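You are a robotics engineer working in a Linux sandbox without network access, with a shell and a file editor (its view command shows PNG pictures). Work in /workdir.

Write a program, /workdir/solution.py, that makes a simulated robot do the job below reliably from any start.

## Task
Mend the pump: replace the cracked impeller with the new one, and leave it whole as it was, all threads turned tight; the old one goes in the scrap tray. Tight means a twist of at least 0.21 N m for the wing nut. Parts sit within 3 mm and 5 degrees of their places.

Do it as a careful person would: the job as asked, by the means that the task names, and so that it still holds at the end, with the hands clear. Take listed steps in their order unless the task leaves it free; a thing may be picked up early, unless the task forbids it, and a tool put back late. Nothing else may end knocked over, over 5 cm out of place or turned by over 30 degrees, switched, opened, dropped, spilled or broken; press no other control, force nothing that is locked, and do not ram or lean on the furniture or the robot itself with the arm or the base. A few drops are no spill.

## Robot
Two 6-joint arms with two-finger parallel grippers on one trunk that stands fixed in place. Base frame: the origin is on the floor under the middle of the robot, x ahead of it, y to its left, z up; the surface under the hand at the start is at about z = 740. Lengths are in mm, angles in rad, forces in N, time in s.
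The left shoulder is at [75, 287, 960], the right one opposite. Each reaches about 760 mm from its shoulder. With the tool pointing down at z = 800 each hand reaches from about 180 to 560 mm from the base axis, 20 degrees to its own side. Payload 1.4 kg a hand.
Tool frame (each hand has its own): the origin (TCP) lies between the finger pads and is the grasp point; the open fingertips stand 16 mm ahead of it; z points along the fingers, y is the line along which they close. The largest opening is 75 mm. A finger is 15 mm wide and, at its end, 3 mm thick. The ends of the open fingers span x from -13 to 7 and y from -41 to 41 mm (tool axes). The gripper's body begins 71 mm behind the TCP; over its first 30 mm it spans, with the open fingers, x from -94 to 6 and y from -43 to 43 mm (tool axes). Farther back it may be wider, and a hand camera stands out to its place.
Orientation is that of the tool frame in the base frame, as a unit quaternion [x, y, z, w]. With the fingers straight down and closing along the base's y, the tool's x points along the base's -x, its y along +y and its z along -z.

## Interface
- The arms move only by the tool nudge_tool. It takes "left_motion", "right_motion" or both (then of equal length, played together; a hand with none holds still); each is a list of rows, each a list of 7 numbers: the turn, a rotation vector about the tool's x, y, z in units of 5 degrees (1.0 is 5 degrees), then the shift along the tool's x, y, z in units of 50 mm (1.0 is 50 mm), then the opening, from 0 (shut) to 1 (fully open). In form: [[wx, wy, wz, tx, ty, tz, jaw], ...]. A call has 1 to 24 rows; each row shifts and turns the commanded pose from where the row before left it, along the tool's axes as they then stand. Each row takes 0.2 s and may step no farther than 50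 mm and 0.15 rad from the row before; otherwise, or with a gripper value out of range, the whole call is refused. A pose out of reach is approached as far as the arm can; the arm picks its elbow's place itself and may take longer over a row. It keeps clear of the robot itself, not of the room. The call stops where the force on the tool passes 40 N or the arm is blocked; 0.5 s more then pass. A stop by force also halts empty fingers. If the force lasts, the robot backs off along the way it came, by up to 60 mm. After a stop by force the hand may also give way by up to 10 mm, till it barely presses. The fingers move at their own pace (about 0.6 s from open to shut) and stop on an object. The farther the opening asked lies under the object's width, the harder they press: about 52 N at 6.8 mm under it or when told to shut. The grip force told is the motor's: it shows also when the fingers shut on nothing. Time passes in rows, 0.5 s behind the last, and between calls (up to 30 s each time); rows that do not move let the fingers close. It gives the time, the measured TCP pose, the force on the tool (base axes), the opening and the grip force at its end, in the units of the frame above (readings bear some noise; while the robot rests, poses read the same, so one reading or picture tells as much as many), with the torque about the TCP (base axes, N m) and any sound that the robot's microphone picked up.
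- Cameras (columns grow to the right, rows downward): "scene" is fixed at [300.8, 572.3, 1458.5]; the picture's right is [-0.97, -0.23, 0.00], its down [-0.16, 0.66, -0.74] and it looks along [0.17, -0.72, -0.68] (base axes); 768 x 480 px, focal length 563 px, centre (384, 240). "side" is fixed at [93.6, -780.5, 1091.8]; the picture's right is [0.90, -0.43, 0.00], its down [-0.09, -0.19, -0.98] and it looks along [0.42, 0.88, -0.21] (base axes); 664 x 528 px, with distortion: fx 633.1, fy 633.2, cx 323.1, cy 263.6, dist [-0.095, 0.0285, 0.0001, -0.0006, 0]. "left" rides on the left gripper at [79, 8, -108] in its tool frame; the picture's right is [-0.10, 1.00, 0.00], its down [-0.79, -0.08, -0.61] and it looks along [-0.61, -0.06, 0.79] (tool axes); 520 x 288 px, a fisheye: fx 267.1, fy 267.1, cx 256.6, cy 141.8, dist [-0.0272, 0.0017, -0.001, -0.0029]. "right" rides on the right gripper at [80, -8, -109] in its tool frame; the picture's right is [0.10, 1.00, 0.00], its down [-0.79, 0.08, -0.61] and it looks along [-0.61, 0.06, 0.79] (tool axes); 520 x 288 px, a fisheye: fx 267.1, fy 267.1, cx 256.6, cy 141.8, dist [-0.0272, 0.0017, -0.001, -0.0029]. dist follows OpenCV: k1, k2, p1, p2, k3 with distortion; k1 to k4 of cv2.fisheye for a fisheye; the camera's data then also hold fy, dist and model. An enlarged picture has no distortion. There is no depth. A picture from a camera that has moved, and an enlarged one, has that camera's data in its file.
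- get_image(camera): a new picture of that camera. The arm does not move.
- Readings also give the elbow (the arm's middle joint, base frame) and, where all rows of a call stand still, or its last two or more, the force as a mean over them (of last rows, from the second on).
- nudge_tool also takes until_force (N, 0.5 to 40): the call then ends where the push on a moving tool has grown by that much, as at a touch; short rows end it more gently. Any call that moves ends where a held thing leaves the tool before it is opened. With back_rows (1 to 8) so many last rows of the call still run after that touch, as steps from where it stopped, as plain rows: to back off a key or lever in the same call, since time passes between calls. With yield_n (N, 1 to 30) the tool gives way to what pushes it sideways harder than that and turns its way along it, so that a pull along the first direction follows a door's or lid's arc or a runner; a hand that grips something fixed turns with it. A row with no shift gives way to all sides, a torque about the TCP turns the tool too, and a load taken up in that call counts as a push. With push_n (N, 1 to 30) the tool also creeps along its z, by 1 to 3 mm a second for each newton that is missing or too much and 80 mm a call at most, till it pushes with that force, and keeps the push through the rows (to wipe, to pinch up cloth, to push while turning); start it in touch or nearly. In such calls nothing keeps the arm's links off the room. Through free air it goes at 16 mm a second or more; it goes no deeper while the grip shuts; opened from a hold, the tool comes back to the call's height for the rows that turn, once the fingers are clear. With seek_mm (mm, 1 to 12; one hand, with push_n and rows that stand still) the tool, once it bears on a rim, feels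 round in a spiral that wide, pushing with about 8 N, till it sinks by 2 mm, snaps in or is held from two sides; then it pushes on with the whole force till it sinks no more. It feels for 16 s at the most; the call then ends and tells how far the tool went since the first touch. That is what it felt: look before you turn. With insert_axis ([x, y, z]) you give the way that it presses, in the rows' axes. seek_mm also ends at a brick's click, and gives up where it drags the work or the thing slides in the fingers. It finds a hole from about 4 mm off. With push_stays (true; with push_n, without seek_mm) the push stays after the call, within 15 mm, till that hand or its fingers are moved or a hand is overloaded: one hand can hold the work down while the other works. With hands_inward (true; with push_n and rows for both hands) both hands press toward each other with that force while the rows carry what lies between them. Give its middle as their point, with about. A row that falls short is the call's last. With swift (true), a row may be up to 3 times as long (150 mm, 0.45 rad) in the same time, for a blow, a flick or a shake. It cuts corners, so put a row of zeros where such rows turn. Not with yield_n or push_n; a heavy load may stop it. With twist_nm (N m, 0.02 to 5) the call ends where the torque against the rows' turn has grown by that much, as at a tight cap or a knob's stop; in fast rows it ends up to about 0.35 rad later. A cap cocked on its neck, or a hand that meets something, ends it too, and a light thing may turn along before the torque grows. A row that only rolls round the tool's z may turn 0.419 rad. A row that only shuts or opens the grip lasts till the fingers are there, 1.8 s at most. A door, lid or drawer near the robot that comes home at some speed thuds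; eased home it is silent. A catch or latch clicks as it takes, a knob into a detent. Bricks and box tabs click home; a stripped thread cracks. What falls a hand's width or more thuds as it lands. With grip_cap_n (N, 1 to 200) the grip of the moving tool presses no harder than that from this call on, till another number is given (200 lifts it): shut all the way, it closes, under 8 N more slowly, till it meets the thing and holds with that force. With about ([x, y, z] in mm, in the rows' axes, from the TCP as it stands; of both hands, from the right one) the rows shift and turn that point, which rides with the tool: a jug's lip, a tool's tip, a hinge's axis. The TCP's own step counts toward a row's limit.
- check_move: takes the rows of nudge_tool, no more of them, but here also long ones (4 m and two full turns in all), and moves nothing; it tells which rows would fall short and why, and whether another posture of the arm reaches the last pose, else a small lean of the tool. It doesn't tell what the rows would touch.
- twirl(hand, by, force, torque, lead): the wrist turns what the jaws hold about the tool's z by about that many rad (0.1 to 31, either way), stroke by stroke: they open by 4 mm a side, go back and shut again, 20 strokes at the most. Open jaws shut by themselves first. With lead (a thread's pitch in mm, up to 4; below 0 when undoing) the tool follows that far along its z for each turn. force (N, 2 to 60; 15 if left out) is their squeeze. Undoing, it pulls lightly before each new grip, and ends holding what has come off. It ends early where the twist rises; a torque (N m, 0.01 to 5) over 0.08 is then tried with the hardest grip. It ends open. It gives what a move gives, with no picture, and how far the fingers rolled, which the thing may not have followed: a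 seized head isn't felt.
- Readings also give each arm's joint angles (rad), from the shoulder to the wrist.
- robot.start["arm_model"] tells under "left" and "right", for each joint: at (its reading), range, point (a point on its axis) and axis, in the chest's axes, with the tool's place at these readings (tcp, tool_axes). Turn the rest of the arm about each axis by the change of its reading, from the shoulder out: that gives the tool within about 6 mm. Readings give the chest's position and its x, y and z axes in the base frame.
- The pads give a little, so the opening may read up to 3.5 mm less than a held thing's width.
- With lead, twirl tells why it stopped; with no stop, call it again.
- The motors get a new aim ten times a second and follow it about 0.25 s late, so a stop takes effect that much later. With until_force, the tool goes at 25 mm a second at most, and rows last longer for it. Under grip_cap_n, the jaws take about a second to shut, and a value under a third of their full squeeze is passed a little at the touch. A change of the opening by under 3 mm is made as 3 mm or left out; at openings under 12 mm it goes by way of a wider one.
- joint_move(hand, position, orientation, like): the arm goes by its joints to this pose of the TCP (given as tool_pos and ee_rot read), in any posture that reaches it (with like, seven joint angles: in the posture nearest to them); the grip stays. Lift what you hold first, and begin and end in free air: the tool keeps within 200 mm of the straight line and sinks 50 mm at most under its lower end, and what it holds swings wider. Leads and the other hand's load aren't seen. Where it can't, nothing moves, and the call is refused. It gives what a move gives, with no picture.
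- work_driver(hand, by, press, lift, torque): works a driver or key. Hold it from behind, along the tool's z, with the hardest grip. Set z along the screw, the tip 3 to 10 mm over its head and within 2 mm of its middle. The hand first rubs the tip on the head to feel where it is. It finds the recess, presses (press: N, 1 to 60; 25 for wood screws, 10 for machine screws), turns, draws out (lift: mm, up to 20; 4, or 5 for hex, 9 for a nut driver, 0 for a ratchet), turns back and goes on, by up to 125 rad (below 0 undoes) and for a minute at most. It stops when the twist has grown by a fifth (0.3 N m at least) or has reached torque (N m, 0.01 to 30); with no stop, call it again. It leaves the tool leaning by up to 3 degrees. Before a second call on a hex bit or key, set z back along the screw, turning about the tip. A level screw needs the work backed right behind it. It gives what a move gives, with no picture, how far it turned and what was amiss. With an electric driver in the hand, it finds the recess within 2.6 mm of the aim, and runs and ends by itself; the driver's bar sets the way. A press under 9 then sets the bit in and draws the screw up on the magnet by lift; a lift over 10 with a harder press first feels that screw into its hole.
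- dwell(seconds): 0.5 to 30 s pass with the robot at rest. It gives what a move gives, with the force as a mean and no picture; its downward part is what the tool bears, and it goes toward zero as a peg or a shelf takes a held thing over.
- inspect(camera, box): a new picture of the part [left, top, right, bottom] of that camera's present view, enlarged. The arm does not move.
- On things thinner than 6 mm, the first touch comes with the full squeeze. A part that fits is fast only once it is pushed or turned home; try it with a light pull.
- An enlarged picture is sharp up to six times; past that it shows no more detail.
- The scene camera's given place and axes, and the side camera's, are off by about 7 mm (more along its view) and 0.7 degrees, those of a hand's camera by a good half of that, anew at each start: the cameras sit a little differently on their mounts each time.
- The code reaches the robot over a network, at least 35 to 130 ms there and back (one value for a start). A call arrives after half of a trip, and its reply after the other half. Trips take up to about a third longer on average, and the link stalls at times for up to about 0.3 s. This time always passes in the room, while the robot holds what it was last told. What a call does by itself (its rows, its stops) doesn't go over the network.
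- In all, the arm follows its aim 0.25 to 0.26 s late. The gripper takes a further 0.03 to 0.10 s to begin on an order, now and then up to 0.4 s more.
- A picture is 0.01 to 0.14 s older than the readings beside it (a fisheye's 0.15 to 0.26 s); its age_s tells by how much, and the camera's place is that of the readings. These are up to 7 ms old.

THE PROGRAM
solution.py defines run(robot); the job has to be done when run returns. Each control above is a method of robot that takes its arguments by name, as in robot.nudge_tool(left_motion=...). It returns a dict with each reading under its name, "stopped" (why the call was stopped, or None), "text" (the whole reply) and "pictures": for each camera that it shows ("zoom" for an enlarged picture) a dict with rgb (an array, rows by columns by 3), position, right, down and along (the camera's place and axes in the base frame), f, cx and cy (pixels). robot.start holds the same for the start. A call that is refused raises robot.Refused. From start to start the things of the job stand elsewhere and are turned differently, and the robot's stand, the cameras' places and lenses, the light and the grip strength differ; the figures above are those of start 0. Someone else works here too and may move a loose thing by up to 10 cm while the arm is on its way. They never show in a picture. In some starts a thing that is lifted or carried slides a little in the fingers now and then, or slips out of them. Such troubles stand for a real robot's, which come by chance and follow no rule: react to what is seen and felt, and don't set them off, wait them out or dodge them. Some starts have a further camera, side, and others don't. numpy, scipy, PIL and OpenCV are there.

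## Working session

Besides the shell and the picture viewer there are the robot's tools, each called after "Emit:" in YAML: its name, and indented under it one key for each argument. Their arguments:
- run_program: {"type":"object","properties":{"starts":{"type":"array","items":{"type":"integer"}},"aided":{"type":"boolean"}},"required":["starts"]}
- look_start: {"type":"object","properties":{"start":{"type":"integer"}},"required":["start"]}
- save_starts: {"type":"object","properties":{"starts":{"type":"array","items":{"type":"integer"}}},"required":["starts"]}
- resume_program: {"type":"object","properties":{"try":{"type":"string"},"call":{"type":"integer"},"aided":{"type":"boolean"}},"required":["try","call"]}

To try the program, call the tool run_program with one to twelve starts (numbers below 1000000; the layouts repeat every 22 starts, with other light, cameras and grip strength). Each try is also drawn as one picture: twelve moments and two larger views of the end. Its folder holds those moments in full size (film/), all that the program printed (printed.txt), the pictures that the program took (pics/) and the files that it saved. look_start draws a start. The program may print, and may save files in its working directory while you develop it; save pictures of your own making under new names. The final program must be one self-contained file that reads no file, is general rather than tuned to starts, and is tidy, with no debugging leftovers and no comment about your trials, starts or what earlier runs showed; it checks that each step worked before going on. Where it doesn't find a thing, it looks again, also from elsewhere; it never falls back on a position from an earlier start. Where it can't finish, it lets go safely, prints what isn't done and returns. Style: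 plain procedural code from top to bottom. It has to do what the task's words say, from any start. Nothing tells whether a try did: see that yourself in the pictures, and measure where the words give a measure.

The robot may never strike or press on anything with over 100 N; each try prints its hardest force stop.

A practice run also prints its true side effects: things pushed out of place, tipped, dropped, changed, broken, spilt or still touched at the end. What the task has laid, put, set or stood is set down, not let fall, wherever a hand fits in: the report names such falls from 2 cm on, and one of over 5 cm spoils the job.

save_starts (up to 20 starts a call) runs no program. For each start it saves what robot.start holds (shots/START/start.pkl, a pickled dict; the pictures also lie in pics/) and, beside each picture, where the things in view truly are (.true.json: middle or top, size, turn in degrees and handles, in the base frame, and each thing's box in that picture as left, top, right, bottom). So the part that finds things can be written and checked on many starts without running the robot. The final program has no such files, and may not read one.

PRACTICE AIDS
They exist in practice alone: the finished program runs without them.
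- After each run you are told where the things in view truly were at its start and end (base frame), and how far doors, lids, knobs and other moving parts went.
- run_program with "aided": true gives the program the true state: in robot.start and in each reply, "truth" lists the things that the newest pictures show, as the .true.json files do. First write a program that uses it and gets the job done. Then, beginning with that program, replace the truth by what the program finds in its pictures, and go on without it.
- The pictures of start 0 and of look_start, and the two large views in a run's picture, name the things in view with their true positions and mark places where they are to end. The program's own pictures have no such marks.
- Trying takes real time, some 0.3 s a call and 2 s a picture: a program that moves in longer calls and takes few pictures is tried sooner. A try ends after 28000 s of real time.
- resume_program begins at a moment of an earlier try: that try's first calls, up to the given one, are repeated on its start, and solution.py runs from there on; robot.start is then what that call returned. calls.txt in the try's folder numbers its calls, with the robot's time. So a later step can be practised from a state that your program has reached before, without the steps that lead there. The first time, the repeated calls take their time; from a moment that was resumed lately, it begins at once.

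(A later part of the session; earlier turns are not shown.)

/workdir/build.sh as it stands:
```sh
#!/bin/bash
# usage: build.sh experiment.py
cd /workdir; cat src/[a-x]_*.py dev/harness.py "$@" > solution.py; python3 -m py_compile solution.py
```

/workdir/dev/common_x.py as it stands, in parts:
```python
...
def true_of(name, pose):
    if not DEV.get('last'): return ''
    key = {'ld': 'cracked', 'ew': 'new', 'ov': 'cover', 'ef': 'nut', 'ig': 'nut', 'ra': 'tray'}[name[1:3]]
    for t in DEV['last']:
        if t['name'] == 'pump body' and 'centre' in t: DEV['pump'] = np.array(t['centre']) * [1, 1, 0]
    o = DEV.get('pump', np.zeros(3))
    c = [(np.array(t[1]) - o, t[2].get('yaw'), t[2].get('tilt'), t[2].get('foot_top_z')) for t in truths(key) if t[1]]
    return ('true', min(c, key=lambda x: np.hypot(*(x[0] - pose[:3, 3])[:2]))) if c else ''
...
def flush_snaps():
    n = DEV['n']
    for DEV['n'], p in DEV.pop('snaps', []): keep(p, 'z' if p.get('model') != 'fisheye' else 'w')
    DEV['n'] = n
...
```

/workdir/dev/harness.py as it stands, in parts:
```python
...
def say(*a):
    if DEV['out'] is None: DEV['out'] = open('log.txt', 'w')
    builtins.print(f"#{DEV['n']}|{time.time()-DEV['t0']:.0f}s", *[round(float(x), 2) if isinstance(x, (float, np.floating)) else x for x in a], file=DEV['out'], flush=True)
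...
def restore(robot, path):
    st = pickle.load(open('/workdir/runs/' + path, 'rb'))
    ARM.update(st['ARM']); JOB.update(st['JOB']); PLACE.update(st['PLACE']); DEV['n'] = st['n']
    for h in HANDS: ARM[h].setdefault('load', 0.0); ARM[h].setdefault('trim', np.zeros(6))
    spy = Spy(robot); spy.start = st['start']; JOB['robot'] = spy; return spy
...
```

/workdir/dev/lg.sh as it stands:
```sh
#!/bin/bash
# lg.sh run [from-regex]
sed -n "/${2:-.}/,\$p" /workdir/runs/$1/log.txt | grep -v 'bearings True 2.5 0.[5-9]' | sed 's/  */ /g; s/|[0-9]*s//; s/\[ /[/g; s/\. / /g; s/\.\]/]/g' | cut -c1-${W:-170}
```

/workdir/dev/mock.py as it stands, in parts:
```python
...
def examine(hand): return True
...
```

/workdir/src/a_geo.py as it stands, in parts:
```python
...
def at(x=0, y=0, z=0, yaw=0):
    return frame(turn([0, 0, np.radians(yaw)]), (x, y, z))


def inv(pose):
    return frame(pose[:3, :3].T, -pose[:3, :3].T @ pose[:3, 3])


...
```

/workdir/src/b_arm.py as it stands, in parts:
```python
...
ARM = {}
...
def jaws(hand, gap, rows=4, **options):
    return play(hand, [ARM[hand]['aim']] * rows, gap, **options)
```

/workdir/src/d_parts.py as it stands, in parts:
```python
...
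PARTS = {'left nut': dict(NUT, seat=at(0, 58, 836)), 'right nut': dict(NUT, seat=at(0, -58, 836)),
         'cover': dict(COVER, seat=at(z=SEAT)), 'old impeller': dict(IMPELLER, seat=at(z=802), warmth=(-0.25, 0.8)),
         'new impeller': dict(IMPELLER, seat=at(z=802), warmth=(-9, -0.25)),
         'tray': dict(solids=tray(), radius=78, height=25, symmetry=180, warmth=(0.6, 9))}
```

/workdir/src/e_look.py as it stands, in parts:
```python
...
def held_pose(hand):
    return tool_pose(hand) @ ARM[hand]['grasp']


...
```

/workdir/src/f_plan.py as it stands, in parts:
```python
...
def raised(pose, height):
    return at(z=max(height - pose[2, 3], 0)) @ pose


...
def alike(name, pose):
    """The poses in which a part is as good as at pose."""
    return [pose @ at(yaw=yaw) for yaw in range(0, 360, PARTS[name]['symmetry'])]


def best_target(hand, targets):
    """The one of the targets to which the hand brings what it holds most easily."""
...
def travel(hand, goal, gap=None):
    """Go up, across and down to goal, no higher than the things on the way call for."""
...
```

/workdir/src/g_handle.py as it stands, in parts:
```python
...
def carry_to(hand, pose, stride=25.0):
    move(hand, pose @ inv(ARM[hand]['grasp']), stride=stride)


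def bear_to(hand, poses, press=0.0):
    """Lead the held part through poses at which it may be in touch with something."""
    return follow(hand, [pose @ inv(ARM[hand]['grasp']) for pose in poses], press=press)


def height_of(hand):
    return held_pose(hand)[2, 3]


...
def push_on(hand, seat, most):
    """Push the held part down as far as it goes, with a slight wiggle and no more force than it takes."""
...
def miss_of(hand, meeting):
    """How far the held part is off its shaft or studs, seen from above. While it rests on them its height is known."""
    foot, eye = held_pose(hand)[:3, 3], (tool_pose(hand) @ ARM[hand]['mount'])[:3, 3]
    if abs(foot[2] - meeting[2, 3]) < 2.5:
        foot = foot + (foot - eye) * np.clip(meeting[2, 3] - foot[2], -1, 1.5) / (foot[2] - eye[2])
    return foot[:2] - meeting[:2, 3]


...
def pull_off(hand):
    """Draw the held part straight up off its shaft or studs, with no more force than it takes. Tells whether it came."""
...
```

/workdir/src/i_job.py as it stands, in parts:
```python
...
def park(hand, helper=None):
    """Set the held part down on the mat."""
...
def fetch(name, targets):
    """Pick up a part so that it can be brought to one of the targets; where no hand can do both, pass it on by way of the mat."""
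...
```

```bash
cd /workdir; for s in 9 12; do echo "--- $s"; W=200 dev/lg.sh 026_start$s | grep -B14 -A9 'PRINT.*not gone home' | grep -v 'bearings True'; done; for s in 13 19; do echo "--- $s"; W=215 dev/lg.sh 026_start$s | grep -B8 -A16 'PRINT' | grep -v 'bearings True'; done
```

```text
--- 9
#370 bear 2 [0.8 0.1 829.7] yaw 60.1 tilt 0.4 F [-2 1 1] 16.8
#371 bear 6 [0.5 0.5 828.1] yaw 60.0 tilt 0.3 F [1 -1 5] 16.8
#372 bear 10 [0.4 0.2 826.2] yaw 60.1 tilt 0.4 F [1 -2 11] 16.8
#373 bear 14 [0.1 1 822.2] yaw 60.1 tilt 0.4 F [-2 2 12] 16.8
#374 bear 14 [-0.3 1 817.9] yaw 60.1 tilt 0.3 F [-1 0 13] 16.8
#375 bear 14 [-0.4 0.5 815.8] yaw 60.1 tilt 0.4 F [-1 0 12] 16.8
#376 bear 18 [-0.8 1.4 801.1] yaw 60.2 tilt 0.6 F [-1 1 11] 16.8
#377 bear 16 [-0.6 1 799 ] yaw 60.2 tilt 0.1 F [-3 3 13] 16.8
#378 bear 20 [-0.7 1.1 798.2] yaw 60.2 tilt 0.3 F [-1 1 18] 16.8
#379 bear 1 [0.4 -0.1 802 ] yaw 60.2 tilt 0.3 F [3 -4 0] 16.8
#379 == entered [0.4 -0.1 802 ] yaw 60.2 tilt 0.3
#382 let go [-0.2 0.1 895.8] yaw -29.7 tilt 16.1 F [1.58 -1.62 0.8 ] T [-0.01 0.02 -0.01] gap 31.9 0.0
#384 spot new impeller True 1 0.55 [-0.5 1.3 804.9] yaw 59.7 tilt 0.6 [-0.5 1.3 2.9 -0.6 -0.3 -0.3] ('true', (array([0., 0., 824]), -90.0, 0, [802.0, 846.0]))
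#384 == PRINT Mishap: the new impeller has not gone home.
#384 == free hands
#389 travel left [-87 69.3 964.4] yaw -37.5 tilt 15.9 err [1 1.3 -0.6] 75.0
#391 recognise r 29 [80 -124] 0.08 [74.6 -140.8 752.3] yaw 46.8 tilt 0.9
#392 recognise r 29 [-71 -95] 0.07 [-79.6 -79.9 752.7] yaw 58.6 tilt 0.8
#393 recognise r 29 [48 -144] 0.08 [54.1 -155.2 752.7] yaw 62.1 tilt 1.0
#394 recognise r 29 [91 -195] 0.14 [89.5 -211.1 754.2] yaw -4.3 tilt 1.9
#396 recognise r 29 [0 0] 0.78 [0.1 -0.6 801.9] yaw -0.2 tilt 0.6
#396 == done put_on new impeller t None
--- 12
#358 bear 6 [0.6 -1.1 825.2] yaw 0.0 tilt 0.4 F [-0 0 5] 16.8
#359 bear 10 [0.1 -1 822.3] yaw -0.1 tilt 0.3 F [-2 2 8] 16.8
#360 bear 14 [-0.4 -1.6 811.6] yaw -0.1 tilt 0.1 F [2 -1 10] 16.8
#361 bear 12 [0.5 -1.5 805.7] yaw -0.0 tilt 0.3 F [-1 2 10] 16.8
#362 bear 12 [0 -1.9 802.2] yaw -0.0 tilt 0.4 F [-2 3 10] 16.8
#363 bear 12 [0 -2 802.2] yaw -0.0 tilt 0.4 F [-1 1 11] 16.8
#364 bear 16 [-0.1 -1.6 797 ] yaw -0.2 tilt 0.1 F [2 -1 15] 16.8
#365 bear 16 [-0.3 -2.2 796.7] yaw -0.2 tilt 0.3 F [0 1 14] 16.8
#366 bear 20 [-1 -3 795.7] yaw -0.3 tilt 0.3 F [2 -0 17] 16.8
#367 bear 1 [2.1 -1.7 800.1] yaw -0.0 tilt 0.7 F [-2 3 -3] 16.8
#367 == entered [2.1 -1.7 800.1] yaw -0.0 tilt 0.7
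#370 let go [-2.8 0.3 889.6] yaw -29.4 tilt 26.6 F [-3.84 4.59 -3.3 ] T [-0.06 -0.08 -0.03] gap 31.9 0.2
#372 spot new impeller True 1 0.55 [0 0.3 803.9] yaw 0.2 tilt 1.0 [0 0.3 1.9 -0.2 -1 0.2] ('true', (array([0., 0., 824]), -150.0, 0, [802.0, 846.0]))
#372 == PRINT Mishap: the new impeller has not gone home.
#372 == free hands
#377 travel left [-220 429.9 989.9] yaw 2.0 tilt 0.2 err [-0.7 -1.6 -0.1] 44.8
#379 travel right [-94.3 -58 965.1] yaw 31.4 tilt 15.8 err [-0.4 -0.9 0.1] 74.8
#381 recognise r 29 [104 -17] 0.07 [86.2 12 753.7] yaw 13.0 tilt 0.3
#382 recognise r 29 [5 -114] 0.06 [23 -82.2 754.3] yaw 43.3 tilt 0.7
#383 recognise r 29 [90 -77] 0.06 [118.9 -73.6 756.6] yaw 28.8 tilt 0.2
#384 recognise r 29 [87 -140] 0.07 [101.2 -167.8 753.2] yaw 33.4 tilt 0.7
#386 recognise r 29 [0 0] 0.89 [2.4 1.5 800.1] yaw 0.2 tilt 0.8
--- 13
#343 checkpoint 343
#343 way new impeller left [0 3.7 49.2] yaw -90.0 tilt 15.0
#345 travel right [-134.5 -412.1 988.7] yaw 1.3 tilt 0.5 err [0.9 1.3 -1.3] 31.9
#347 travel left [-31 149.2 854.3] yaw -32.4 tilt 14.2 err [-3.1 0.9 -3.2] 32.4
#349 spot new impeller True 1 0.77 [-24.6 146.8 754.3] yaw 57.7 tilt 0.7 [0.4 0.5 1.1 0.6 -0.2 0.2] ('true', (array([-24., 144., 774]), 148.0, 0, [752.0, 796.0]))
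#352 spot new impeller False 1 0.0 [-24.6 146.8 754.3] yaw 57.7 tilt 0.7 [0 0 0 0 0 0] ('true', (array([-96., 202., 774]), 130.0, 0, [752.0, 796.0]))
#352 !! reach_for the new impeller is not where it was
#352 [-26.8 148.5 829.8] yaw -32.3 tilt 14.4 F [0.29 0.31 0 ] T [0.01 0.01 0.01] gap 32.4 0.0
#352 == PRINT Mishap: the new impeller is not where it was.
#352 == free hands
#357 travel left [-128.1 181.1 964.4] yaw -18.3 tilt 15.8 err [1 0.2 -0.6] 75.1
#359 recognise r 29 [-80 196] 0.79 [-97.3 203.8 753.8] yaw 39.8 tilt 0.4
#359 plausible new impeller True -0.28
#359 way new impeller left [-3.2 1.9 49.2] yaw -30.0 tilt 15.0
#361 travel left [-103.5 202 857.4] yaw 9.6 tilt 14.5 err [-2.5 -0.8 -0.7] 32.1
#363 spot new impeller True 1 0.76 [-97.6 205 754.5] yaw 39.7 tilt 0.7 [-0.3 1.2 0.6 0.3 -0.1 -0 ] ('true', (array([-96., 202., 774]), 130.0, 0, [752.0, 796.0]))
#366 spot new impeller True 1 0.77 [-97.6 205.3 754.6] yaw 39.7 tilt 0.8 [0 0.4 0.2 0.1 -0 -0 ] ('true', (array([-96., 202., 774]), 130.0, 0, [752.0, 796.0]))
#369 pinch new impeller [-100.6 204.1 804.3] yaw 9.8 tilt 15.1 F [0.09 0.7 0.3 ] T [-0.02 -0.01 -0.01] gap 11.1 53.1
#371 travel left [-1.5 -0.5 911.4] yaw 30.0 tilt 15.1 err [1.1 1.1 -2.5] 10.8
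#373 examine True 0.34 10.8 22 0.63 [3 2.5 860.5] yaw 59.9 tilt 0.4 [0.3 0.2 -0.1 -0.3 0.7 -0 ] ('true', (array([3., 2., 883]), 150.0, 1, [861.0, 905.0]))
#374 carry err [-0.6 0.5 -3.2] trim [1.6 -0.5 5.4]
#375 carry err [-0.7 2.1 -2.5] trim [1.8 -1.4 6.7]
#376 bear 0 [-0.7 -0.2 835.4] yaw 59.9 tilt 0.2 F [3 -2 3] 10.8
#378 examine True 0.34 10.8 1 0.61 [-1.4 -0.9 835.7] yaw 59.9 tilt 0.2 [-0.3 -0.1 0.5 0.2 -0.2 -0.1] ('true', (array([-2., -1., 858]), 150.0, 1, [836.0, 880.0]))
--- 19
#327 travel right [73.4 -241.9 857.8] yaw 29.6 tilt 14.9 err [0.6 1.2 -2.9] 16.7
#329 spot tray True 1 0.58 [77.2 -242.7 746.7] yaw -0.2 tilt 0.3 [1.1 -1.2 -0.9 0 0 -0.2] ('true', (array([70., -230., 764]), -90.0, 0, [752.0, 777.0]))
#331 examine True 0.0 16.7 22 0.59 [76.1 -240.2 809.3] yaw -0.4 tilt 0.2 [0.1 0.3 -0.3 0.2 -0.1 -0.1] ('true', (array([76., -237., 828]), -90.0, 1, [806.0, 851.0]))
#332 carry err [-2.4 1.3 -0.1] trim [1.5 -0.4 -0.4]
#333 bear 0 [74.7 -243.1 758 ] yaw -0.2 tilt 0.3 F [-7 -0 6] 16.7
#334 bear 3 [74.8 -243.3 758 ] yaw -0.2 tilt 0.3 F [-4 0 6] 16.7
#334 !! set_down something is in the way of the old impeller
#334 [71.6 -244.9 807.4] yaw 29.9 tilt 14.7 F [-3.6 0.31 6.4 ] T [-0.08 -0.11 -0.03] gap 16.7 59.0
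#334 == PRINT Mishap: something is in the way of the old impeller.
#334 == free hands
#334 parking (None,) [-60 -285 752] yaw -17.5 tilt 0.0
#336 travel right [-65.1 -286.8 829.6] yaw 12.9 tilt 14.4 err [-1.5 -0.9 -1.7] 16.7
#338 examine True 0.0 16.7 1 0.65 [-63.4 -285.6 779 ] yaw -17.1 tilt 0.5 [0 -0 -0 0 -0.2 0 ] ('true', (array([-62., -283., 799]), -107.0, 1, [777.0, 822.0]))
#339 carry err [-0.3 -0 -1.4] trim [2.3 -0 1.1]
#340 bear 0 [-61.6 -285.5 753.4] yaw -17.5 tilt 0.5 F [-0 -0 8] 16.7
#343 let go [-63.5 -286.5 844 ] yaw 12.4 tilt 14.9 F [-0 -0.7 -0.3] T [0 0.01 0.02] gap 31.9 0.1
#345 spot old impeller True 1 0.68 [-62.1 -285.5 753 ] yaw -17.4 tilt 0.4 [-0.4 0.3 -0.8 -0.2 -0.3 0.1] ('true', (array([-60., -283., 774]), -107.0, 0, [752.0, 796.0]))
#350 travel right [-29.2 -269.9 965 ] yaw 13.9 tilt 16.3 err [0.3 -0.4 0 ] 74.8
#352 recognise r 78 [78 -230] 0.97 [71.3 -231.8 752.6] yaw 0.2 tilt 1.0
#352 plausible tray True 0.93
#354 travel right [-124.7 -299.8 966.4] yaw 12.7 tilt 10.2 err [2.2 0.2 1.4] 74.8
#356 recognise r 29 [-59 -282] 0.69 [-61.3 -284.3 752.7] yaw 42.8 tilt 0.2
#356 plausible old impeller True 0.2
```

```bash
cd /workdir; echo "--- 17"; W=215 dev/lg.sh 026_start17 | grep -B4 -A7 'PRINT' | grep -v 'bearings True' | head -70; echo; grep -h plausible runs/026_start*/log.txt | awk '{print $3,$4,$5,$6}' | sort | awk '{k=$1" "$2" "($3=="True"||$3=="False"?$3:""); a[k]=a[k]" "$NF} END{for(k in a)print k,a[k]}' | cut -c1-250; grep -h '== survey' runs/026_start*/log.txt | sed 's/  */ /g' | sed "s/('true', (array(//g" | cut -c1-190
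```

```text
--- 17
#327 bear -14 [0.9 0.4 825.9] yaw 0.1 tilt 0.0 F [5 3 -11] 16.8
#328 bear -14 [15.8 12.6 870.4] yaw 0.3 tilt 5.7 F [6 4 -0] 16.8
#330 travel right [76.5 -207.5 864.2] yaw 28.0 tilt 14.5 err [-1.7 -0.1 -0.5] 16.8
#332 spot tray False 1 0.17 [82.7 -206.2 752.9] yaw 91.5 tilt 0.7 [1.1 0 0.4 -0 -0 3.6] ('true', (array([70., -230., 764]), -90.0, 0, [752.0, 777.0]))
#332 == PRINT Mishap: the tray is not where it was.
#332 == free hands
#332 parking (None,) [60 -345 752] yaw -34.6 tilt 0.0
#334 travel right [56.6 -343.7 832.3] yaw -4.4 tilt 15.2 err [0.3 1 2.1] 16.8
#336 examine True 0.0 16.8 1 0.71 [61.1 -343.5 784.5] yaw -34.4 tilt 0.4 [0 0.1 -0.5 0.1 0.1 0.1] ('true', (array([61., -342., 805]), -124.0, 0, [783.0, 828.0]))
#337 carry err [-1.5 0.8 -0.6] trim [1.4 -0.2 -0.8]
#338 bear 0 [55.8 -343.4 753 ] yaw -34.4 tilt 0.8 F [0 -0 4] 16.8
#341 let go [54.2 -343.7 837.2] yaw -4.5 tilt 14.1 F [2.61 -0.76 -0.1 ] T [-0.02 0.04 0.06] gap 32.0 0.1
--
#356 travel right [52 -342.8 856.3] yaw -4.5 tilt 15.4 err [-0.7 0.7 0.8] 32.4
#358 spot old impeller False 1 0.03 [62.1 -345 752.2] yaw 20.3 tilt 0.3 [5.6 -1 1 0 0.1 -5.3] ('true', (array([106., -331., 774]), -120.0, 0, [752.0, 796.0]))
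#358 !! reach_for the old impeller is not where it was
#358 [52.2 -342.4 856.6] yaw -4.4 tilt 15.4 F [0.11 -0.7 0.9 ] T [0.05 0.01 -0.02] gap 32.4 0.1
#358 == PRINT Mishap: the old impeller is not where it was.
#358 == free hands
#363 travel right [-189.4 -377.3 992.3] yaw 1.0 tilt 0.7 err [2.4 -0.6 2.3] 45.2
#365 travel left [-89.4 65.6 965.4] yaw -35.8 tilt 15.9 err [-0.3 1.2 0.4] 74.8
#366 recognise r 95 [0 0] 0.68 [-0.2 -0.6 750.7] yaw 0.1 tilt 0.9
#366 recognise r 95 [35 6] 0.7 [-0.2 -1.2 750.8] yaw 0.1 tilt 0.2
#369 travel left [-89.1 64.1 965.8] yaw -35.8 tilt 16.1 err [0.1 -0.3 0.8] 74.8
--
#400 spot old impeller True 1 0.69 [106.3 -330.2 752.5] yaw 30.4 tilt 0.1 [-0.1 0.9 0.1 0 -0.1 0.1] ('true', (array([106., -331., 774]), -120.0, 0, [752.0, 796.0]))
#403 pinch old impeller [102.8 -330.3 800.9] yaw 0.4 tilt 15.3 F [1.3 -0.28 -0.3 ] T [0.05 0 -0.01] gap 10.8 51.5
#405 travel right [75.4 -241.3 863 ] yaw 0.3 tilt 14.9 err [-1.7 1.1 -3.5] 10.8
#407 spot tray False 1 0.4 [81.6 -240.7 754.4] yaw 90.0 tilt 0.1 [1.3 1.5 0.3 -0 -0 -0.1] ('true', (array([70., -230., 764]), -90.0, 0, [752.0, 777.0]))
#407 == PRINT Mishap: the tray is not where it was.
#407 == free hands
#407 parking (None,) [0 -135 752] yaw 53.9 tilt 0.0
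#409 travel right [-3 -135.8 833.5] yaw 23.8 tilt 15.3 err [0.1 0.5 3.1] 10.8
#411 examine True 0.34 10.8 22 0.59 [1.6 -135.7 784.8] yaw 53.7 tilt 0.2 [0.7 0.3 -0.6 -0.2 0.3 0.1] ('true', (array([2., -133., 807]), -96.0, 0, [784.0, 829.0]))
#412 carry err [-0 -0.5 0 ] trim [1.6 -0 -1 ]
#413 bear 0 [-1.1 -135.5 751.7] yaw 54.0 tilt 0.1 F [-2 -0 2] 10.8
#416 let go [-6 -139 839] yaw 23.8 tilt 15.5 F [-0.8 -0.01 0.9 ] T [-0.01 0.03 0 ] gap 32.0 0.1

new impeller True  -0.28 -0.75 -0.76 -0.84 -0.89 -0.9 -0.9 -0.92 -0.95 -0.96 -0.96 -0.97 -1.01 -1.07
cover True   0.98 0.98
tray True   0.84 0.9 0.93 1.01 1.11 1.14 1.16 1.23 1.25 1.3 1.31 1.33 1.39 1.5 1.57 1.61
old impeller True  0.2 0.24 0.26 0.26
tray False   0.37 0.96
#44|74s == survey [('tray', '[ 70. -232.6 753.8] yaw 1.3 tilt 0.5', [ 70., -230., 764.]), -90.0, 0, [752.0, 777.0]))), ('new impeller', '[-28.8 171.5 751.5] yaw 4.7 tilt 0.2', [-29., 170., 7
#46|78s == survey [('tray', '[ 73.3 -236.7 750.9] yaw 0.5 tilt 0.3', [ 70., -230., 764.]), -90.0, 0, [752.0, 777.0]))), ('new impeller', '[-59.1 179.2 753.2] yaw 6.6 tilt 0.3', [-57., 177., 
#47|78s == survey [('tray', '[ 71.8 -231.3 751. ] yaw 1.7 tilt 1.3', [ 70., -230., 764.]), -90.0, 0, [752.0, 777.0]))), ('new impeller', '[-19.2 236.6 753.1] yaw 25.2 tilt 0.7', [-19., 233.,
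#44|77s == survey [('tray', '[ 69.5 -233.9 752.8] yaw -1.0 tilt 0.2', [ 70., -230., 764.]), -90.0, 0, [752.0, 777.0]))), ('new impeller', '[-25. 146.3 753.2] yaw 57.5 tilt 0.3', [-24., 144.,
#45|78s == survey [('tray', '[ 68.1 -225.3 753.5] yaw -0.7 tilt 0.7', [ 70., -230., 764.]), -90.0, 0, [752.0, 777.0]))), ('new impeller', '[ 2.8 184.4 750.3] yaw 27.9 tilt 0.2', [ 2., 184., 
#44|76s == survey [('tray', '[ 81.5 -206.3 752.5] yaw 87.9 tilt 0.7', [ 70., -230., 764.]), -90.0, 0, [752.0, 777.0]))), ('new impeller', '[-23.5 252.1 751.6] yaw 12.6 tilt 0.4', [-23., 250.
#385|834s == survey [('tray', '[ 70.5 -231.3 752.5] yaw 0.2 tilt 1.4', [ 70., -230., 764.]), -90.0, 0, [752.0, 777.0]))), ('new impeller', '[-23.5 252.1 751.6] yaw 12.6 tilt 0.4', [-23., 250
#445|941s == survey [('tray', '[ 80.3 -242.3 754.1] yaw 90.1 tilt 0.1', [ 70., -230., 764.]), -90.0, 0, [752.0, 777.0]))), ('new impeller', '[-23.5 252.1 751.6] yaw 12.6 tilt 0.4', [-23., 25
#46|80s == survey [('tray', '[ 73.4 -230.9 750.3] yaw 179.6 tilt 1.0', [ 70., -230., 764.]), -90.0, 0, [752.0, 777.0]))), ('new impeller', '[ 56. 271.3 751.7] yaw 14.8 tilt 0.1', [ 56., 269.
#47|85s == survey [('tray', '[ 76.2 -241.5 747.6] yaw 0.0 tilt 0.4', [ 70., -230., 764.]), -90.0, 0, [752.0, 777.0]))), ('new impeller', '[ 3.8 282. 753.7] yaw 39.1 tilt 0.3', [ 5., 279., 77
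#47|74s == survey [('tray', '[ 71.4 -232.7 751.9] yaw -1.1 tilt 0.1', [ 70., -230., 764.]), -90.0, 0, [752.0, 777.0]))), ('new impeller', '[-17.4 173.5 752.4] yaw 48.6 tilt 0.6', [-17., 171.
#44|75s == survey [('tray', '[ 72.6 -233.1 753. ] yaw -0.1 tilt 0.5', [ 70., -230., 764.]), -90.0, 0, [752.0, 777.0]))), ('new impeller', '[-57.6 196.1 752.6] yaw 10.4 tilt 0.4', [-57., 193.
#44|78s == survey [('tray', '[ 70.7 -226.4 753.1] yaw -0.4 tilt 0.8', [ 70., -230., 764.]), -90.0, 0, [752.0, 777.0]))), ('new impeller', '[ 42.2 252.1 753.1] yaw 26.6 tilt 0.3', [ 42., 249.
#44|72s == survey [('tray', '[ 72.8 -235.2 751. ] yaw -0.1 tilt 0.6', [ 70., -230., 764.]), -90.0, 0, [752.0, 777.0]))), ('new impeller', '[ 26.9 142.1 751.5] yaw 42.5 tilt 0.1', [ 27., 141.
```

```bash
cd /workdir; W=200 dev/lg.sh 026_start18 'pinch new imp' | sed '/== entered/q' | grep -E 'examine|miss|bear 0|bear 6|==|travel' | sed 's/\[[^]]*\] (.true., (array(/T/' | cut -c1-150 | head -90; for s in 7 9 10 11 12 13 16 17 19 20 21; do echo -n "$s: "; sed -n '/pinch new imp/,/== entered/p' runs/026_start$s/log.txt | grep -c ' miss '; done
```

```text
#355 travel left [-5.4 1.5 911.5] yaw -30.2 tilt 14.5 err [-1.2 -0.9 -2.3] 11.0
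#357 examine True 0.34 11.0 22 0.67 [-0.6 1.1 862.1] yaw -0.2 tilt 0.0 T[0., 1., 883]), 30.0, 0, [861.0, 905.0]))
#360 bear 0 [-1.2 0.5 836.4] yaw 0.1 tilt 0.4 F [2 0 0] 11.0
#362 examine True 0.32 11.0 22 0.66 [1.2 0.5 834.9] yaw 0.1 tilt 0.5 T[0., 1., 858]), 30.0, 0, [836.0, 880.0]))
#362 miss [-0.18 1 ]
#364 bear 6 [0.4 0.7 833.7] yaw 0.1 tilt 0.4 F [-4 2 5] 11.0
#367 bear 0 [1.1 0.1 834.7] yaw 0.1 tilt 0.3 F [-2 1 1] 11.0
#369 examine True 0.32 11.0 1 0.66 [1.4 -0.4 834.8] yaw 0.1 tilt 0.2 T[0., 0., 858]), 30.0, 1, [836.0, 880.0]))
#369 miss [0.13 0.53]
#371 bear 6 [1.6 0.5 833.8] yaw -0.5 tilt 0.4 F [1 -1 8] 11.0
#374 bear 0 [-2.1 0.7 834.6] yaw 0.1 tilt 0.4 F [1 -1 2] 11.0
#376 examine True 0.32 11.0 1 0.66 [-1.9 0.5 834.7] yaw 0.2 tilt 0.4 T[-3., 1., 858]), 30.0, 0, [836.0, 880.0]))
#376 miss [-3.11 1.35]
#378 bear 0 [2 -1 833.9] yaw 0.1 tilt 0.3 F [-4 4 0] 11.0
#380 examine True 0.32 11.0 1 0.65 [1.7 -2.2 834.8] yaw 0.0 tilt 0.3 T[1., -2., 858]), 30.0, 0, [836.0, 880.0]))
#380 miss [0.56 -0.62]
#382 bear 6 [1.5 -1.4 834 ] yaw -0.3 tilt 0.6 F [-0 0 6] 11.0
#385 bear 0 [2.1 -1.2 835.1] yaw -0.1 tilt 0.1 F [6 -6 2] 11.0
#387 examine True 0.32 11.0 1 0.64 [2 -1.8 834.7] yaw 0.4 tilt 0.2 T[1., -1., 858]), 30.0, 0, [836.0, 880.0]))
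#387 miss [0.64 -1.08]
#389 bear 6 [1 -1.7 833.1] yaw -0.6 tilt 0.7 F [-3 3 5] 11.0
#392 bear 0 [2.6 -1.2 834.3] yaw 0.1 tilt 0.0 F [-3 2 -1] 11.0
#394 examine True 0.32 11.0 1 0.66 [2.6 -1.4 834.7] yaw -0.1 tilt 0.1 T[1., -1., 858]), 30.0, 1, [836.0, 880.0]))
#394 miss [1.22 -0.85]
#396 bear 6 [1.8 -1 833.6] yaw -0.4 tilt 0.3 F [0 -1 7] 11.0
#399 bear 0 [1.4 1.6 834.4] yaw -0.1 tilt 0.3 F [-0 -1 -1] 11.0
#401 examine True 0.32 11.0 1 0.67 [1.9 2 834.6] yaw -0.1 tilt 0.3 T[1., 2., 858]), 30.0, 0, [836.0, 880.0]))
#401 miss [0.59 2.6 ]
#403 bear 6 [0.9 2.4 833.6] yaw -0.1 tilt 0.3 F [0 0 6] 11.0
#406 bear 0 [1.1 0.3 834.6] yaw -0.1 tilt 0.2 F [-2 2 -1] 11.0
#408 examine True 0.32 11.0 1 0.67 [2.2 1.3 834.6] yaw 0.3 tilt 0.3 T[1., 2., 858]), 30.0, 0, [836.0, 880.0]))
#408 miss [0.88 1.99]
#410 bear 6 [1.4 1.7 833.5] yaw -0.2 tilt 0.6 F [-2 2 4] 11.0
#413 bear 0 [-2.9 -0.3 834.2] yaw 0.2 tilt 0.6 F [-1 -1 1] 11.0
#415 examine True 0.32 11.0 1 0.66 [-2.4 -0.1 834.6] yaw 0.2 tilt 0.5 T[-3., 0., 858]), 30.0, 0, [836.0, 880.0]))
#415 miss [-3.77 0.62]
#417 bear 0 [0.6 -3.2 834.1] yaw -0.1 tilt 0.2 F [-0 -0 1] 11.0
#419 examine True 0.32 11.0 1 0.65 [0.9 -3 834.8] yaw -0.0 tilt 0.3 T[0., -3., 858]), 30.0, 0, [836.0, 880.0]))
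#419 miss [-0.39 -2 ]
#421 bear 6 [0.6 -2.3 833.7] yaw -0.0 tilt 0.6 F [-2 2 6] 11.0
#424 bear 0 [0.3 -2.3 834.7] yaw -0.1 tilt 0.2 F [5 -4 3] 11.0
#426 examine True 0.32 11.0 1 0.65 [0 -3.1 834.7] yaw -0.1 tilt 0.3 T[-1., -3., 858]), 30.0, 0, [836.0, 880.0]))
#426 miss [-1.43 -2.26]
#428 bear 0 [2.4 -2 834.9] yaw -0.1 tilt 0.1 F [5 -5 2] 11.0
#430 examine True 0.32 11.0 1 0.68 [2.6 -2.3 834.7] yaw -0.0 tilt 0.0 T[1., -2., 858]), 30.0, 1, [836.0, 880.0]))
#430 miss [0.66 -2.46]
#432 bear 0 [2.8 1.3 834.1] yaw -0.0 tilt 0.2 F [-3 2 -0] 11.0
#434 examine True 0.32 11.0 1 0.67 [3.6 1.9 834.7] yaw 0.2 tilt 0.1 T[3., 2., 858]), 30.0, 1, [836.0, 880.0]))
#434 miss [2.26 2.46]
#436 bear 0 [1.4 -0.6 834.7] yaw 0.2 tilt 0.1 F [5 -4 2] 11.0
#438 examine True 0.32 11.0 1 0.66 [2 0 834.7] yaw 0.6 tilt 0.1 T[1., 1., 858]), 31.0, 1, [836.0, 880.0]))
#438 miss [0.66 0.63]
#440 bear 6 [0.8 0.6 833.3] yaw -0.2 tilt 0.5 F [-3 3 3] 11.0
#441 == PRINT Mishap: the new impeller does not go on.
#441 == free hands
#443 travel left [-125 50.2 836.8] yaw -46.9 tilt 15.9 err [-1.2 0.7 4.3] 16.8
#445 examine True 0.0 16.8 22 0.74 [-118.8 46 787.5] yaw -16.9 tilt 0.9 T[-118., 45., 809]), 13.0, 1, [786.0, 832.0]))
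#447 bear 0 [-119 43.7 752.4] yaw -17.5 tilt 0.1 F [2 -1 4] 16.8
#457 travel left [-193.1 122.3 967.4] yaw -47.4 tilt 16.3 err [0.1 -2 2.4] 74.9
#461 travel left [-120.2 48.2 853.7] yaw -47.6 tilt 14.8 err [-0.7 2.4 -1 ] 32.4
#471 travel left [-5.1 -0.4 912.3] yaw -30.3 tilt 15.4 err [-2.5 -2 -0.9] 11.0
#473 examine True 0.34 11.0 22 0.65 [-4 -3.1 863.6] yaw -0.4 tilt 0.9 T[-4., -3., 885]), 30.0, 1, [862.0, 907.0]))
#476 bear 0 [0.2 -0.8 836.1] yaw -0.1 tilt 0.5 F [-1 1 2] 11.0
#478 examine True 0.34 11.0 1 0.64 [0.3 -0.5 837.2] yaw 0.2 tilt 0.8 T[1., -1., 858]), 30.0, 0, [836.0, 880.0]))
#478 miss [0.36 -0.96]
#480 bear 6 [-0.6 0.7 829.8] yaw -0.2 tilt 0.2 F [-4 4 3] 16.8
#481 bear 6 [-0.9 0.3 829.6] yaw -0.3 tilt 0.3 F [-3 2 6] 16.8
#484 bear 6 [-0.2 1.1 829.6] yaw -0.1 tilt 0.1 F [-5 2 3] 16.8
#495 == entered [-0.5 0.8 803.3] yaw 0.1 tilt 0.1
7: 12
9: 1
10: 10
11: 7
12: 3
13: 1
16: 1
17: 13
19: 3
20: 1
21: 2
```

```bash
cd /workdir; grep -l grip_cap dev/*.py runs/*/solution.py | tr '\n' ' '; echo; grep -n grip_cap dev/e*.py | cut -c1-220 | head -20; grep -h "grip_cap" runs/01[0-9]*/log.txt runs/02[0-2]*/log.txt 2>/dev/null | sed 's/  */ /g' | grep -i -o "{'grip_cap_n.*" | sed 's/ t .* gap/ gap/' | cut -c1-80 | uniq | head -30
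```

```text
runs/013_start0/solution.py runs/014_start0/solution.py runs/015_start0/solution.py runs/016_start0/solution.py runs/016_start1/solution.py runs/016_start2/solution.py runs/016_start3/solution.py runs/017_start2/solution.py runs/018_start0/solution.py runs/019_start0/solution.py runs/020_start0/solution.py runs/021_start0/solution.py runs/022_start0/solution.py 
```

```bash
cd /workdir; for s in 7 10 11 17 12 19; do echo "-- $s"; sed -n '/pinch new imp/,/== entered/p' runs/026_start$s/log.txt | sed 's/  */ /g; s/\[ /[/g' | awk '/examine/{match($0,/array\(\[[^]]*\]/); t=substr($0,RSTART+7,RLENGTH-7); printf "\n%s g%s: ", t, $5} / bear [026] /{printf "%s/%s ", $6, $NF}' | cut -c1-150 | tail -14; echo; done
```

```text
-- 7

-1., 0., 885.] g10.7: 835.2]/10.7 
-1., -1., 858.] g10.7: 834.6]/10.7 833.8]/10.7 834.6]/10.7 
-2., 3., 858.] g10.7: 835.1]/10.7 
1., 0., 858.] g10.7: 834.7]/10.7 834./10.7 834.8]/10.7 
0., 1., 858.] g10.7: 834.9]/10.7 833.7]/10.7 834.7]/10.7 
1., 0., 858.] g10.7: 835.3]/10.7 834.4]/10.7 835.4]/10.7 
1., 1., 858.] g10.7: 834.6]/10.7 834./10.7 835./10.7 
0., 2., 858.] g10.7: 834.8]/10.7 833.9]/10.7 835.2]/10.7 
1., 1., 858.] g10.7: 834.8]/10.7 834.2]/10.7 835.2]/10.7 
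-2., 1., 858.] g10.7: 834.5]/10.7 833.8]/10.7 835./10.7 
-1., -2., 858.] g10.7: 834.6]/10.7 833.8]/10.7 835.4]/10.7 
0., -2., 858.] g10.7: 834.9]/10.7 833.6]/10.7 835./10.7 
0., 0., 858.] g10.7: 833.7]/16.6 829.8]/16.8 828.4]/16.8 829.2]/16.8 828./16.8 

-- 10

-1., 1., 884.] g10.8: 834.8]/10.8 
-1., 2., 858.] g10.8: 835./10.8 834.3]/10.9 835.4]/10.8 
2., -2., 858.] g10.8: 835.5]/10.8 
0., 2., 858.] g10.8: 835.1]/10.8 834.7]/10.8 835.1]/10.8 
-2., 1., 858.] g10.8: 834.9]/10.8 834.7]/10.8 835.7]/10.8 
0., 2., 858.] g10.8: 835.1]/10.8 834.4]/10.8 835.4]/10.8 
2., -1., 858.] g10.8: 835.4]/10.8 834.7]/10.8 835.6]/10.8 
-1., 1., 858.] g10.8: 835.3]/10.8 834.6]/10.8 835.5]/10.8 
1., 3., 858.] g10.8: 835.2]/10.8 834.6]/10.8 835.6]/10.8 
-2., 2., 858.] g10.8: 835./10.8 834.6]/10.8 833.5]/16.2 
0., -1., 856.] g16.2: 832.6]/16.8 828.8]/16.8 828.6]/16.8 829.8]/16.8 829.1]/16.8 

-- 11

-1., 0., 887.] g10.8: 835.7]/10.8 
-1., -2., 858.] g10.8: 835.4]/10.8 834.6]/10.8 836.1]/10.8 
-1., -1., 858.] g10.8: 835.5]/10.8 834.7]/10.8 835.6]/10.8 
1., 1., 858.] g10.8: 835.7]/10.8 834.8]/10.8 835.9]/10.8 
1., 1., 858.] g10.8: 835.9]/10.8 834.6]/10.8 836./10.8 
0., 0., 858.] g10.8: 835.5]/10.8 834.3]/10.8 835.9]/10.8 
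-1., -1., 858.] g10.8: 834.6]/16.2 
0., 0., 857.] g16.2: 831.6]/16.8 830.1]/16.8 830.6]/16.8 829.6]/16.8 

-- 17
-2., 1., 881.] g10.8: 836.1]/10.8 
0., -1., 858.] g10.8: 834.9]/10.8 834.4]/10.8 835.4]/10.8 
-2., 1., 858.] g10.8: 835.1]/10.8 
0., -2., 858.] g10.8: 834.9]/10.8 834.2]/10.8 835.2]/10.8 
1., 0., 858.] g10.8: 834.8]/10.8 834.4]/10.8 835.7]/10.8 
2., -1., 859.] g10.8: 834.5]/10.8 834./10.8 835.1]/10.8 
2., -2., 858.] g10.8: 835.6]/10.8 
0., 2., 858.] g10.8: 834.7]/10.8 834./10.8 835.1]/10.8 
0., 2., 858.] g10.8: 834.8]/10.8 833.7]/10.8 835.1]/10.8 
-1., 2., 858.] g10.8: 834.4]/10.8 
-2., -3., 858.] g10.8: 835.1]/10.8 834.1]/10.8 834.9]/10.8 
-1., -1., 858.] g10.8: 835./10.8 834.2]/10.8 836.5]/10.8 
2., -1., 859.] g10.8: 834.3]/10.8 834.1]/10.8 835.2]/10.8 
1., 0., 858.] g10.8: 834.3]/16.8 830.3]/16.8 830.4]/16.8 831.3]/16.8 828.7]/16.8 

-- 12

0., 3., 885.] g10.9: 839.8]/10.9 
2., -3., 858.] g10.9: 835.2]/10.9 
-2., 2., 858.] g10.9: 833.3]/16.2 
0., 0., 856.] g16.2: 830.9]/16.8 826.5]/16.8 824.8]/16.8 826.5]/16.8 825.2]/16.8 

-- 19

1., 1., 885.] g10.8: 835.3]/10.8 
-1., 0., 858.] g10.8: 834./10.8 833.4]/10.8 834.7]/10.8 
-1., 0., 858.] g10.8: 834./10.8 833.5]/10.8 832.4]/15.8 
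0., 0., 856.] g15.8: 829.9]/16.9 827.7]/16.9 828.1]/16.9 827.2]/16.9 
```

```bash
cd /workdir; for r in 013 016_start0 018 020 022; do grep -h -E "grip_cap|squeeze=" runs/$r*/solution.py | cut -c1-200 | head -6; ls runs/$r* | head -3 | tr '\n' ' '; echo; done; for r in runs/01[3-9]_* runs/02[0-2]_*; do [ -f $r/log.txt ] && { echo $r; grep -h -i -E "pinch.*imp" $r/log.txt | sed 's/  */ /g' | grep -o 'pinch [a-z]* imp.*' | sed 's/\[.*gap//' | head -4| tr '\n' ';'; echo; }; done
```

```text
           radius=17, height=21, symmetry=180, weight=0.1, grip_at=15.5, headings=(0, 180), squeeze=200, gaps=(28, 34),
             radius=68, height=23, symmetry=180, weight=2.7, grip_at=16, headings=range(0, 360, 30), squeeze=200, gaps=(27, 33),
                squeeze=200, gaps=(9, 20), meets=836.2, wiggle=5)
         'new impeller': dict(IMPELLER, seat=at(z=802), squeeze=30), 'tray': dict(solids=tray(), radius=78, height=25, symmetry=180)}
    jaws(hand, 0, 1, grip_cap_n=PARTS[name]['squeeze'])
    jaws(hand, opening_for(name), 1, grip_cap_n=200)
calls.txt film film.png 
           radius=17, height=21, symmetry=180, weight=0.1, grip_at=15.5, headings=(0, 180), squeeze=200, gaps=(28, 34),
             radius=68, height=23, symmetry=180, weight=2.7, grip_at=16, headings=range(0, 360, 30), squeeze=200, gaps=(27, 33),
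                squeeze=200, gaps=(9, 20), squashes=np.arange(0, 0.41, 0.02), meets=836.2, wiggle=5)
         'new impeller': dict(IMPELLER, seat=at(z=802), squeeze=30), 'tray': dict(solids=tray(), radius=78, height=25, symmetry=180)}
    jaws(hand, 0, 1, grip_cap_n=PARTS[name]['squeeze'])
    jaws(hand, opening_for(name), 1, grip_cap_n=200)
calls.txt data.pkl film 
           radius=17, height=21, symmetry=180, weight=0.1, grip_at=15.5, headings=(0, 180), squeeze=200, gaps=(28, 34),
             radius=68, height=23, symmetry=180, weight=2.7, grip_at=16, headings=range(0, 360, 30), squeeze=200, gaps=(27, 33),
                squeeze=200, gaps=(9, 20), squashes=np.arange(0, 0.41, 0.02), meets=836.2, wiggle=5)
         'new impeller': dict(IMPELLER, seat=at(z=802), squeeze=30), 'tray': dict(solids=tray(), radius=78, height=25, symmetry=180)}
    jaws(hand, 0, 1, grip_cap_n=PARTS[name]['squeeze'])
    jaws(hand, opening_for(name), 1, grip_cap_n=200)
calls.txt cp_picked.pkl film 
           radius=17, height=21, symmetry=180, weight=0.1, grip_at=15.5, headings=(0, 180), squeeze=200, gaps=(28, 34),
             radius=68, height=23, symmetry=180, weight=2.7, grip_at=16, headings=range(0, 360, 30), squeeze=200, gaps=(27, 33),
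                squeeze=200, gaps=(9, 20), squashes=np.arange(0, 0.41, 0.02), meets=836.2, wiggle=3, push=30)
    jaws(hand, 0, 1, grip_cap_n=PARTS[name]['squeeze'])
    jaws(hand, opening_for(name), 1, grip_cap_n=200)
calls.txt film film.png 
           radius=17, height=21, symmetry=180, weight=0.1, grip_at=15.5, headings=(0, 180), squeeze=200, gaps=(28, 34),
             radius=68, height=23, symmetry=180, weight=2.7, grip_at=16, headings=range(0, 360, 30), squeeze=200, gaps=(27, 33),
                squeeze=200, gaps=(9, 20), squashes=np.arange(0, 0.41, 0.02), meets=836.2, wiggle=3, push=30)
    jaws(hand, 0, 1, grip_cap_n=PARTS[name]['squeeze'])
    jaws(hand, opening_for(name), 1, grip_cap_n=200)
calls.txt cp_six.pkl film 
runs/013_start0

runs/014_start0
pinch old impeller  16.4 52.3;pinch new impeller  18.3 23.0;
runs/015_start0
pinch old impeller  16.8 52.8;pinch new impeller  18.7 24.7;
runs/017_start2

runs/018_start0
pinch old impeller  16.8 52.8;pinch new impeller  18.7 26.1;
runs/019_start0
pinch new impeller  18.3 23.0;
runs/020_start0

runs/021_start0
pinch old impeller  16.8 51.9;pinch new impeller  10.9 52.0;
runs/022_start0
```

```bash
cd /workdir; for r in 015_start0 018_start0 020_start0; do echo "-- $r"; W=150 dev/lg.sh $r 'pinch new imp' | grep -v bearings | head -22; done; W=150 dev/lg.sh 020_start0 | grep -v bearings | head -30
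```

```text
-- 015_start0
#377 pinch new impeller [-23.5 250.5 796.5] yaw -41.1 tilt 25.2 F [-0.8 -0.5 -0.6] T [0 -0.05 0.02] gap 18.7 24.7
#377 checkpoint picked
#379 travel left [-7.9 4.1 894.8] yaw -30.5 tilt 24.2 F [3.3 -3.1 -1.5] T [-0.03 0.04 -0.03] gap 16.4 27.0
#381 examine 0.28 16.4 22 0.77 [-1.1 2.3 845.7] yaw -0.3 tilt 1.7 [1.6 -0.98 0.4 0.29 0.32 -0.45]
#382 carry [-3.1 2.9 835.1] yaw -0.0 tilt 1.0 err [-3.1 2.93 -6.05 -0.01] F [1.7 -1.4 0.3] 16.4
#384 examine 0.28 16.4 1 0.77 [-3.3 3 835.1] yaw -0.2 tilt 0.2 [0.45 -0.29 0.12 -0.62 -0.98 -0.04]
#385 carry [-0.9 0.5 840.4] yaw 0.0 tilt 0.2 err [-0.93 0.5 1.18 0.01] F [0.6 0.4 0.5] 16.4
#386 carry [-2 2 834.4] yaw 0.0 tilt 0.4 err [-1.97 1.97 5.21 0.03] F [-0.5 1.4 1.4] 16.4
#389 carry [-1.6 1.7 844.2] yaw 0.0 tilt 0.4 err [-1.56 1.69 -2.01 0.01] F [4.9 -4.3 -0.5] 16.4
#391 examine 0.28 16.4 1 0.75 [-2.8 1.7 843.9] yaw 0.0 tilt 0.8 [-0.02 -0.09 -0.17 0.07 0.29 -0.11]
#392 carry [-3.5 2.5 835.2] yaw 0.1 tilt 1.0 err [-3.49 2.49 -6.05 0.1 ] F [0.3 -0.6 -1.4] 16.4
#394 examine 0.28 16.4 1 0.77 [-3.5 3.4 835.5] yaw 0.0 tilt 0.8 [-0.09 0.12 0.16 -0.06 -0.07 0.05]
#395 carry [-1.1 0.3 836.8] yaw 0.1 tilt 0.3 err [-1.1 0.34 -2.43 0.07] F [3.1 -2.7 0.3] 16.4
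#396 carry [-1.8 0.8 834.4] yaw -0.1 tilt 0.2 err [-1.76 0.81 5.21 -0.15] F [3.6 -3 3.8] 16.4
#399 carry [-1.9 0.5 843.1] yaw -0.3 tilt 0.5 err [-1.89 0.54 -3.08 -0.29] F [2.2 -2.3 -0.7] 16.4
#401 examine 0.28 16.4 1 0.77 [-1.4 1.2 843.4] yaw -0.0 tilt 0.6 [0.29 -0.36 -0.05 -0.45 -0.37 0.01]
#402 carry [-1.2 0.6 841.9] yaw -0.2 tilt 0.3 err [-1.16 0.63 0.72 -0.17] F [0.6 -0.6 -0.9] 16.4
#404 examine 0.28 16.4 1 0.79 [-1.4 1 842.4] yaw -0.1 tilt 0.4 [-0.04 0.09 0.1 -0.05 0.01 -0.01]
#405 carry [-1 0.4 840.7] yaw -0.1 tilt 0.2 err [-0.99 0.38 1.47 -0.13] F [0 -1.3 -1.3] 16.4
#406 carry [-3.2 2.4 834.1] yaw -0.0 tilt 0.4 err [-3.21 2.44 4.91 -0.02] F [-3.3 4.1 0.7] 16.4
#409 carry [-1.5 1.5 844.8] yaw -0.1 tilt 0.4 err [-1.53 1.45 -1.42 -0.13] F [-1.5 1.4 -1.6] 16.0
#411 examine 0.28 16.0 1 0.75 [-2.1 1.3 845 ] yaw -0.2 tilt 0.4 [0.01 -0.24 0.15 -0.42 -0.13 -0.11]
-- 018_start0
#379 pinch new impeller [-23.8 250.2 796.1] yaw -41.0 tilt 25.1 F [-1.8 0.7 0.3] T [-0.06 -0.02 -0.04] gap 18.7 26.1
#379 checkpoint picked
#381 travel left [-7.3 3.8 898.4] yaw -30.1 tilt 24.5 F [-2.4 2.4 -2.9] T [-0.05 -0.04 -0.04] gap 16.0 29.4
#383 examine 0.28 16.0 22 0.68 [-0.4 1.5 850.2] yaw -0.1 tilt 1.2 [1.44 -1.24 -0.14 0.21 0.57 -0.54]
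#384 carry [-3.5 2.1 835.2] yaw 0.1 tilt 1.4 err [-3.49 2.11 -9.02 0.07] F [1.8 -2.7 0.1] 16.0
#386 examine 0.28 16.0 1 0.74 [-3.1 2.3 834.8] yaw -0.1 tilt 0.5 [0.96 -0.41 -0.24 -0.43 -0.87 0.03]
#387 carry [-2.6 2.6 833.8] yaw -0.1 tilt 0.7 err [-2.6 2.58 0.56 -0.06] F [-0.7 0.7 0.3] 16.0
#387 [('new impeller', [451.0, -47.0, 858.0], -90.0, 0, [836.0, 880.0])]
#388 nudge_tool left 3 {'push_n': 28, 'seek_mm': 5, 'insert_axis': [0.40653435412704014, 0.003293217253602284, 0.9136295604245452]} t 578.5 [445.8, -4
#388 seek [1.4 0.5 833.3] yaw -0.5 tilt 7.6 [-5.2 2.8 6 ] aim-read [4.04 -6.1 5.22 4.69 4.94 0.12] time: 578.5
left_tool_pos: [445.8, -46.0, 882.1]
left_ee_rot: [0.242, 0.928, -0.102, 0.264]
left_contact_force: [-5.2, 2.8, 6.0]
left_mean force: [-1.23, 0.94, 8.01]
left_wrist_torque: [-0.02, -0.11, 0.07]
left_finger_gap: 16.0
left_grip_force: 29.1
left_joint angles: [0.733, 0.651, 0.0, 1.408, 0.51, 1.63, 0.204]
left_elbow: [194.0, 180.0, 1169.9]
right_tool_pos: [328.9, -316.8, 932.4]
right_ee_rot: [0.018, 0.995, 0.009, 0.098]
right_contact_force: [0.3, 0.5, -0.6]
-- 020_start0
#335 begin
#335 way old impeller right [-3.2 -1.9 47.7] yaw 30.0 tilt 15.0
#337 travel right [-4.4 1.4 899.1] yaw 30.3 tilt 14.9 F [0.8 0.8 -0.5] T [-0.04 -0.01 0.01] gap 31.6 0.1
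#339 spot old impeller True 1 0.75 [-0.1 -0 802.3] yaw 0.0 tilt 0.1 [-0.11 -0.03 0.26 0.07 -0.02 0.04]
#345 !! pinch the fingers did not close on the old impeller
```

```bash
cd /workdir; ls runs/026_start18/cp_* runs/026_start17/cp_*| tr '\n' ' '; cat > dev/e13.py <<'E'
def run(robot):
    robot = restore(robot, '026_start18/cp_341.pkl') if os.path.exists('/workdir/runs/026_start18/cp_341.pkl') else None
    name = 'new impeller'
    try:
        for trial, cap in enumerate((8, 8, 5, 5, 12, 12, 8, 5)):
            seats = alike(name, PARTS[name]['seat']); hand = fetch(name, seats); seat = best_target(hand, seats); arm = ARM[hand]
            meeting = raised(seat, PARTS[name]['meets'])
            travel(hand, at(z=28) @ meeting @ inv(arm['grasp'])); examine(hand)
            for c in ((30, 20, 12, cap) if trial == 0 else (cap,)):
                jaws(hand, 0, 5, grip_cap_n=c); examine(hand); say('== cap', c, arm['gap'], arm['grip'], arm['squash'])
            carry_to(hand, at(z=18) @ meeting, 5); shift = np.zeros(2)
            for hop in range(6):
                carry_to(hand, at(z=9) @ meeting, 5)
                bear_to(hand, [at(*shift, z) @ meeting for z in np.linspace(7, -7, 7)])
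                examine(hand); miss = miss_of(hand, meeting); h0 = height_of(hand); t = true_of(name, held_pose(hand))
                if np.linalg.norm(miss) < 2.2 and h0 > 833: push_on(hand, seat, 2)
                examine(hand)
                say('== hop', cap, hop, miss, t[1][0], round(h0, 1), round(height_of(hand), 1), true_of(name, held_pose(hand))[1][0], arm['gap'])
                if true_of(name, held_pose(hand))[1][0][2] < 857.5: break
                shift -= 0.8 * miss
            jaws(hand, 0, 3, grip_cap_n=200); say('== full', arm['gap'])
            pull_off(hand); park(hand)
    except Exception:
        import traceback; say(traceback.format_exc())
    flush_snaps()
E
grep '== done scrap' runs/026_start18/log.txt
```

```text
runs/026_start17/cp_171.pkl runs/026_start17/cp_285.pkl runs/026_start17/cp_309.pkl runs/026_start17/cp_478.pkl runs/026_start17/cp_595.pkl runs/026_start17/cp_626.pkl runs/026_start17/cp_775.pkl runs/026_start17/cp_934.pkl runs/026_start17/cp_s385.pkl runs/026_start17/cp_s44.pkl runs/026_start17/cp_s445.pkl runs/026_start18/cp_165.pkl runs/026_start18/cp_280.pkl runs/026_start18/cp_305.pkl runs/026_start18/cp_341.pkl runs/026_start18/cp_500.pkl runs/026_start18/cp_531.pkl runs/026_start18/cp_747.pkl runs/026_start18/cp_934.pkl runs/026_start18/cp_s46.pkl #341|766s == done scrap old impeller t None
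```

```bash
cd /workdir; ./build.sh dev/common_x.py dev/e13.py
```

```text
(no output)
```

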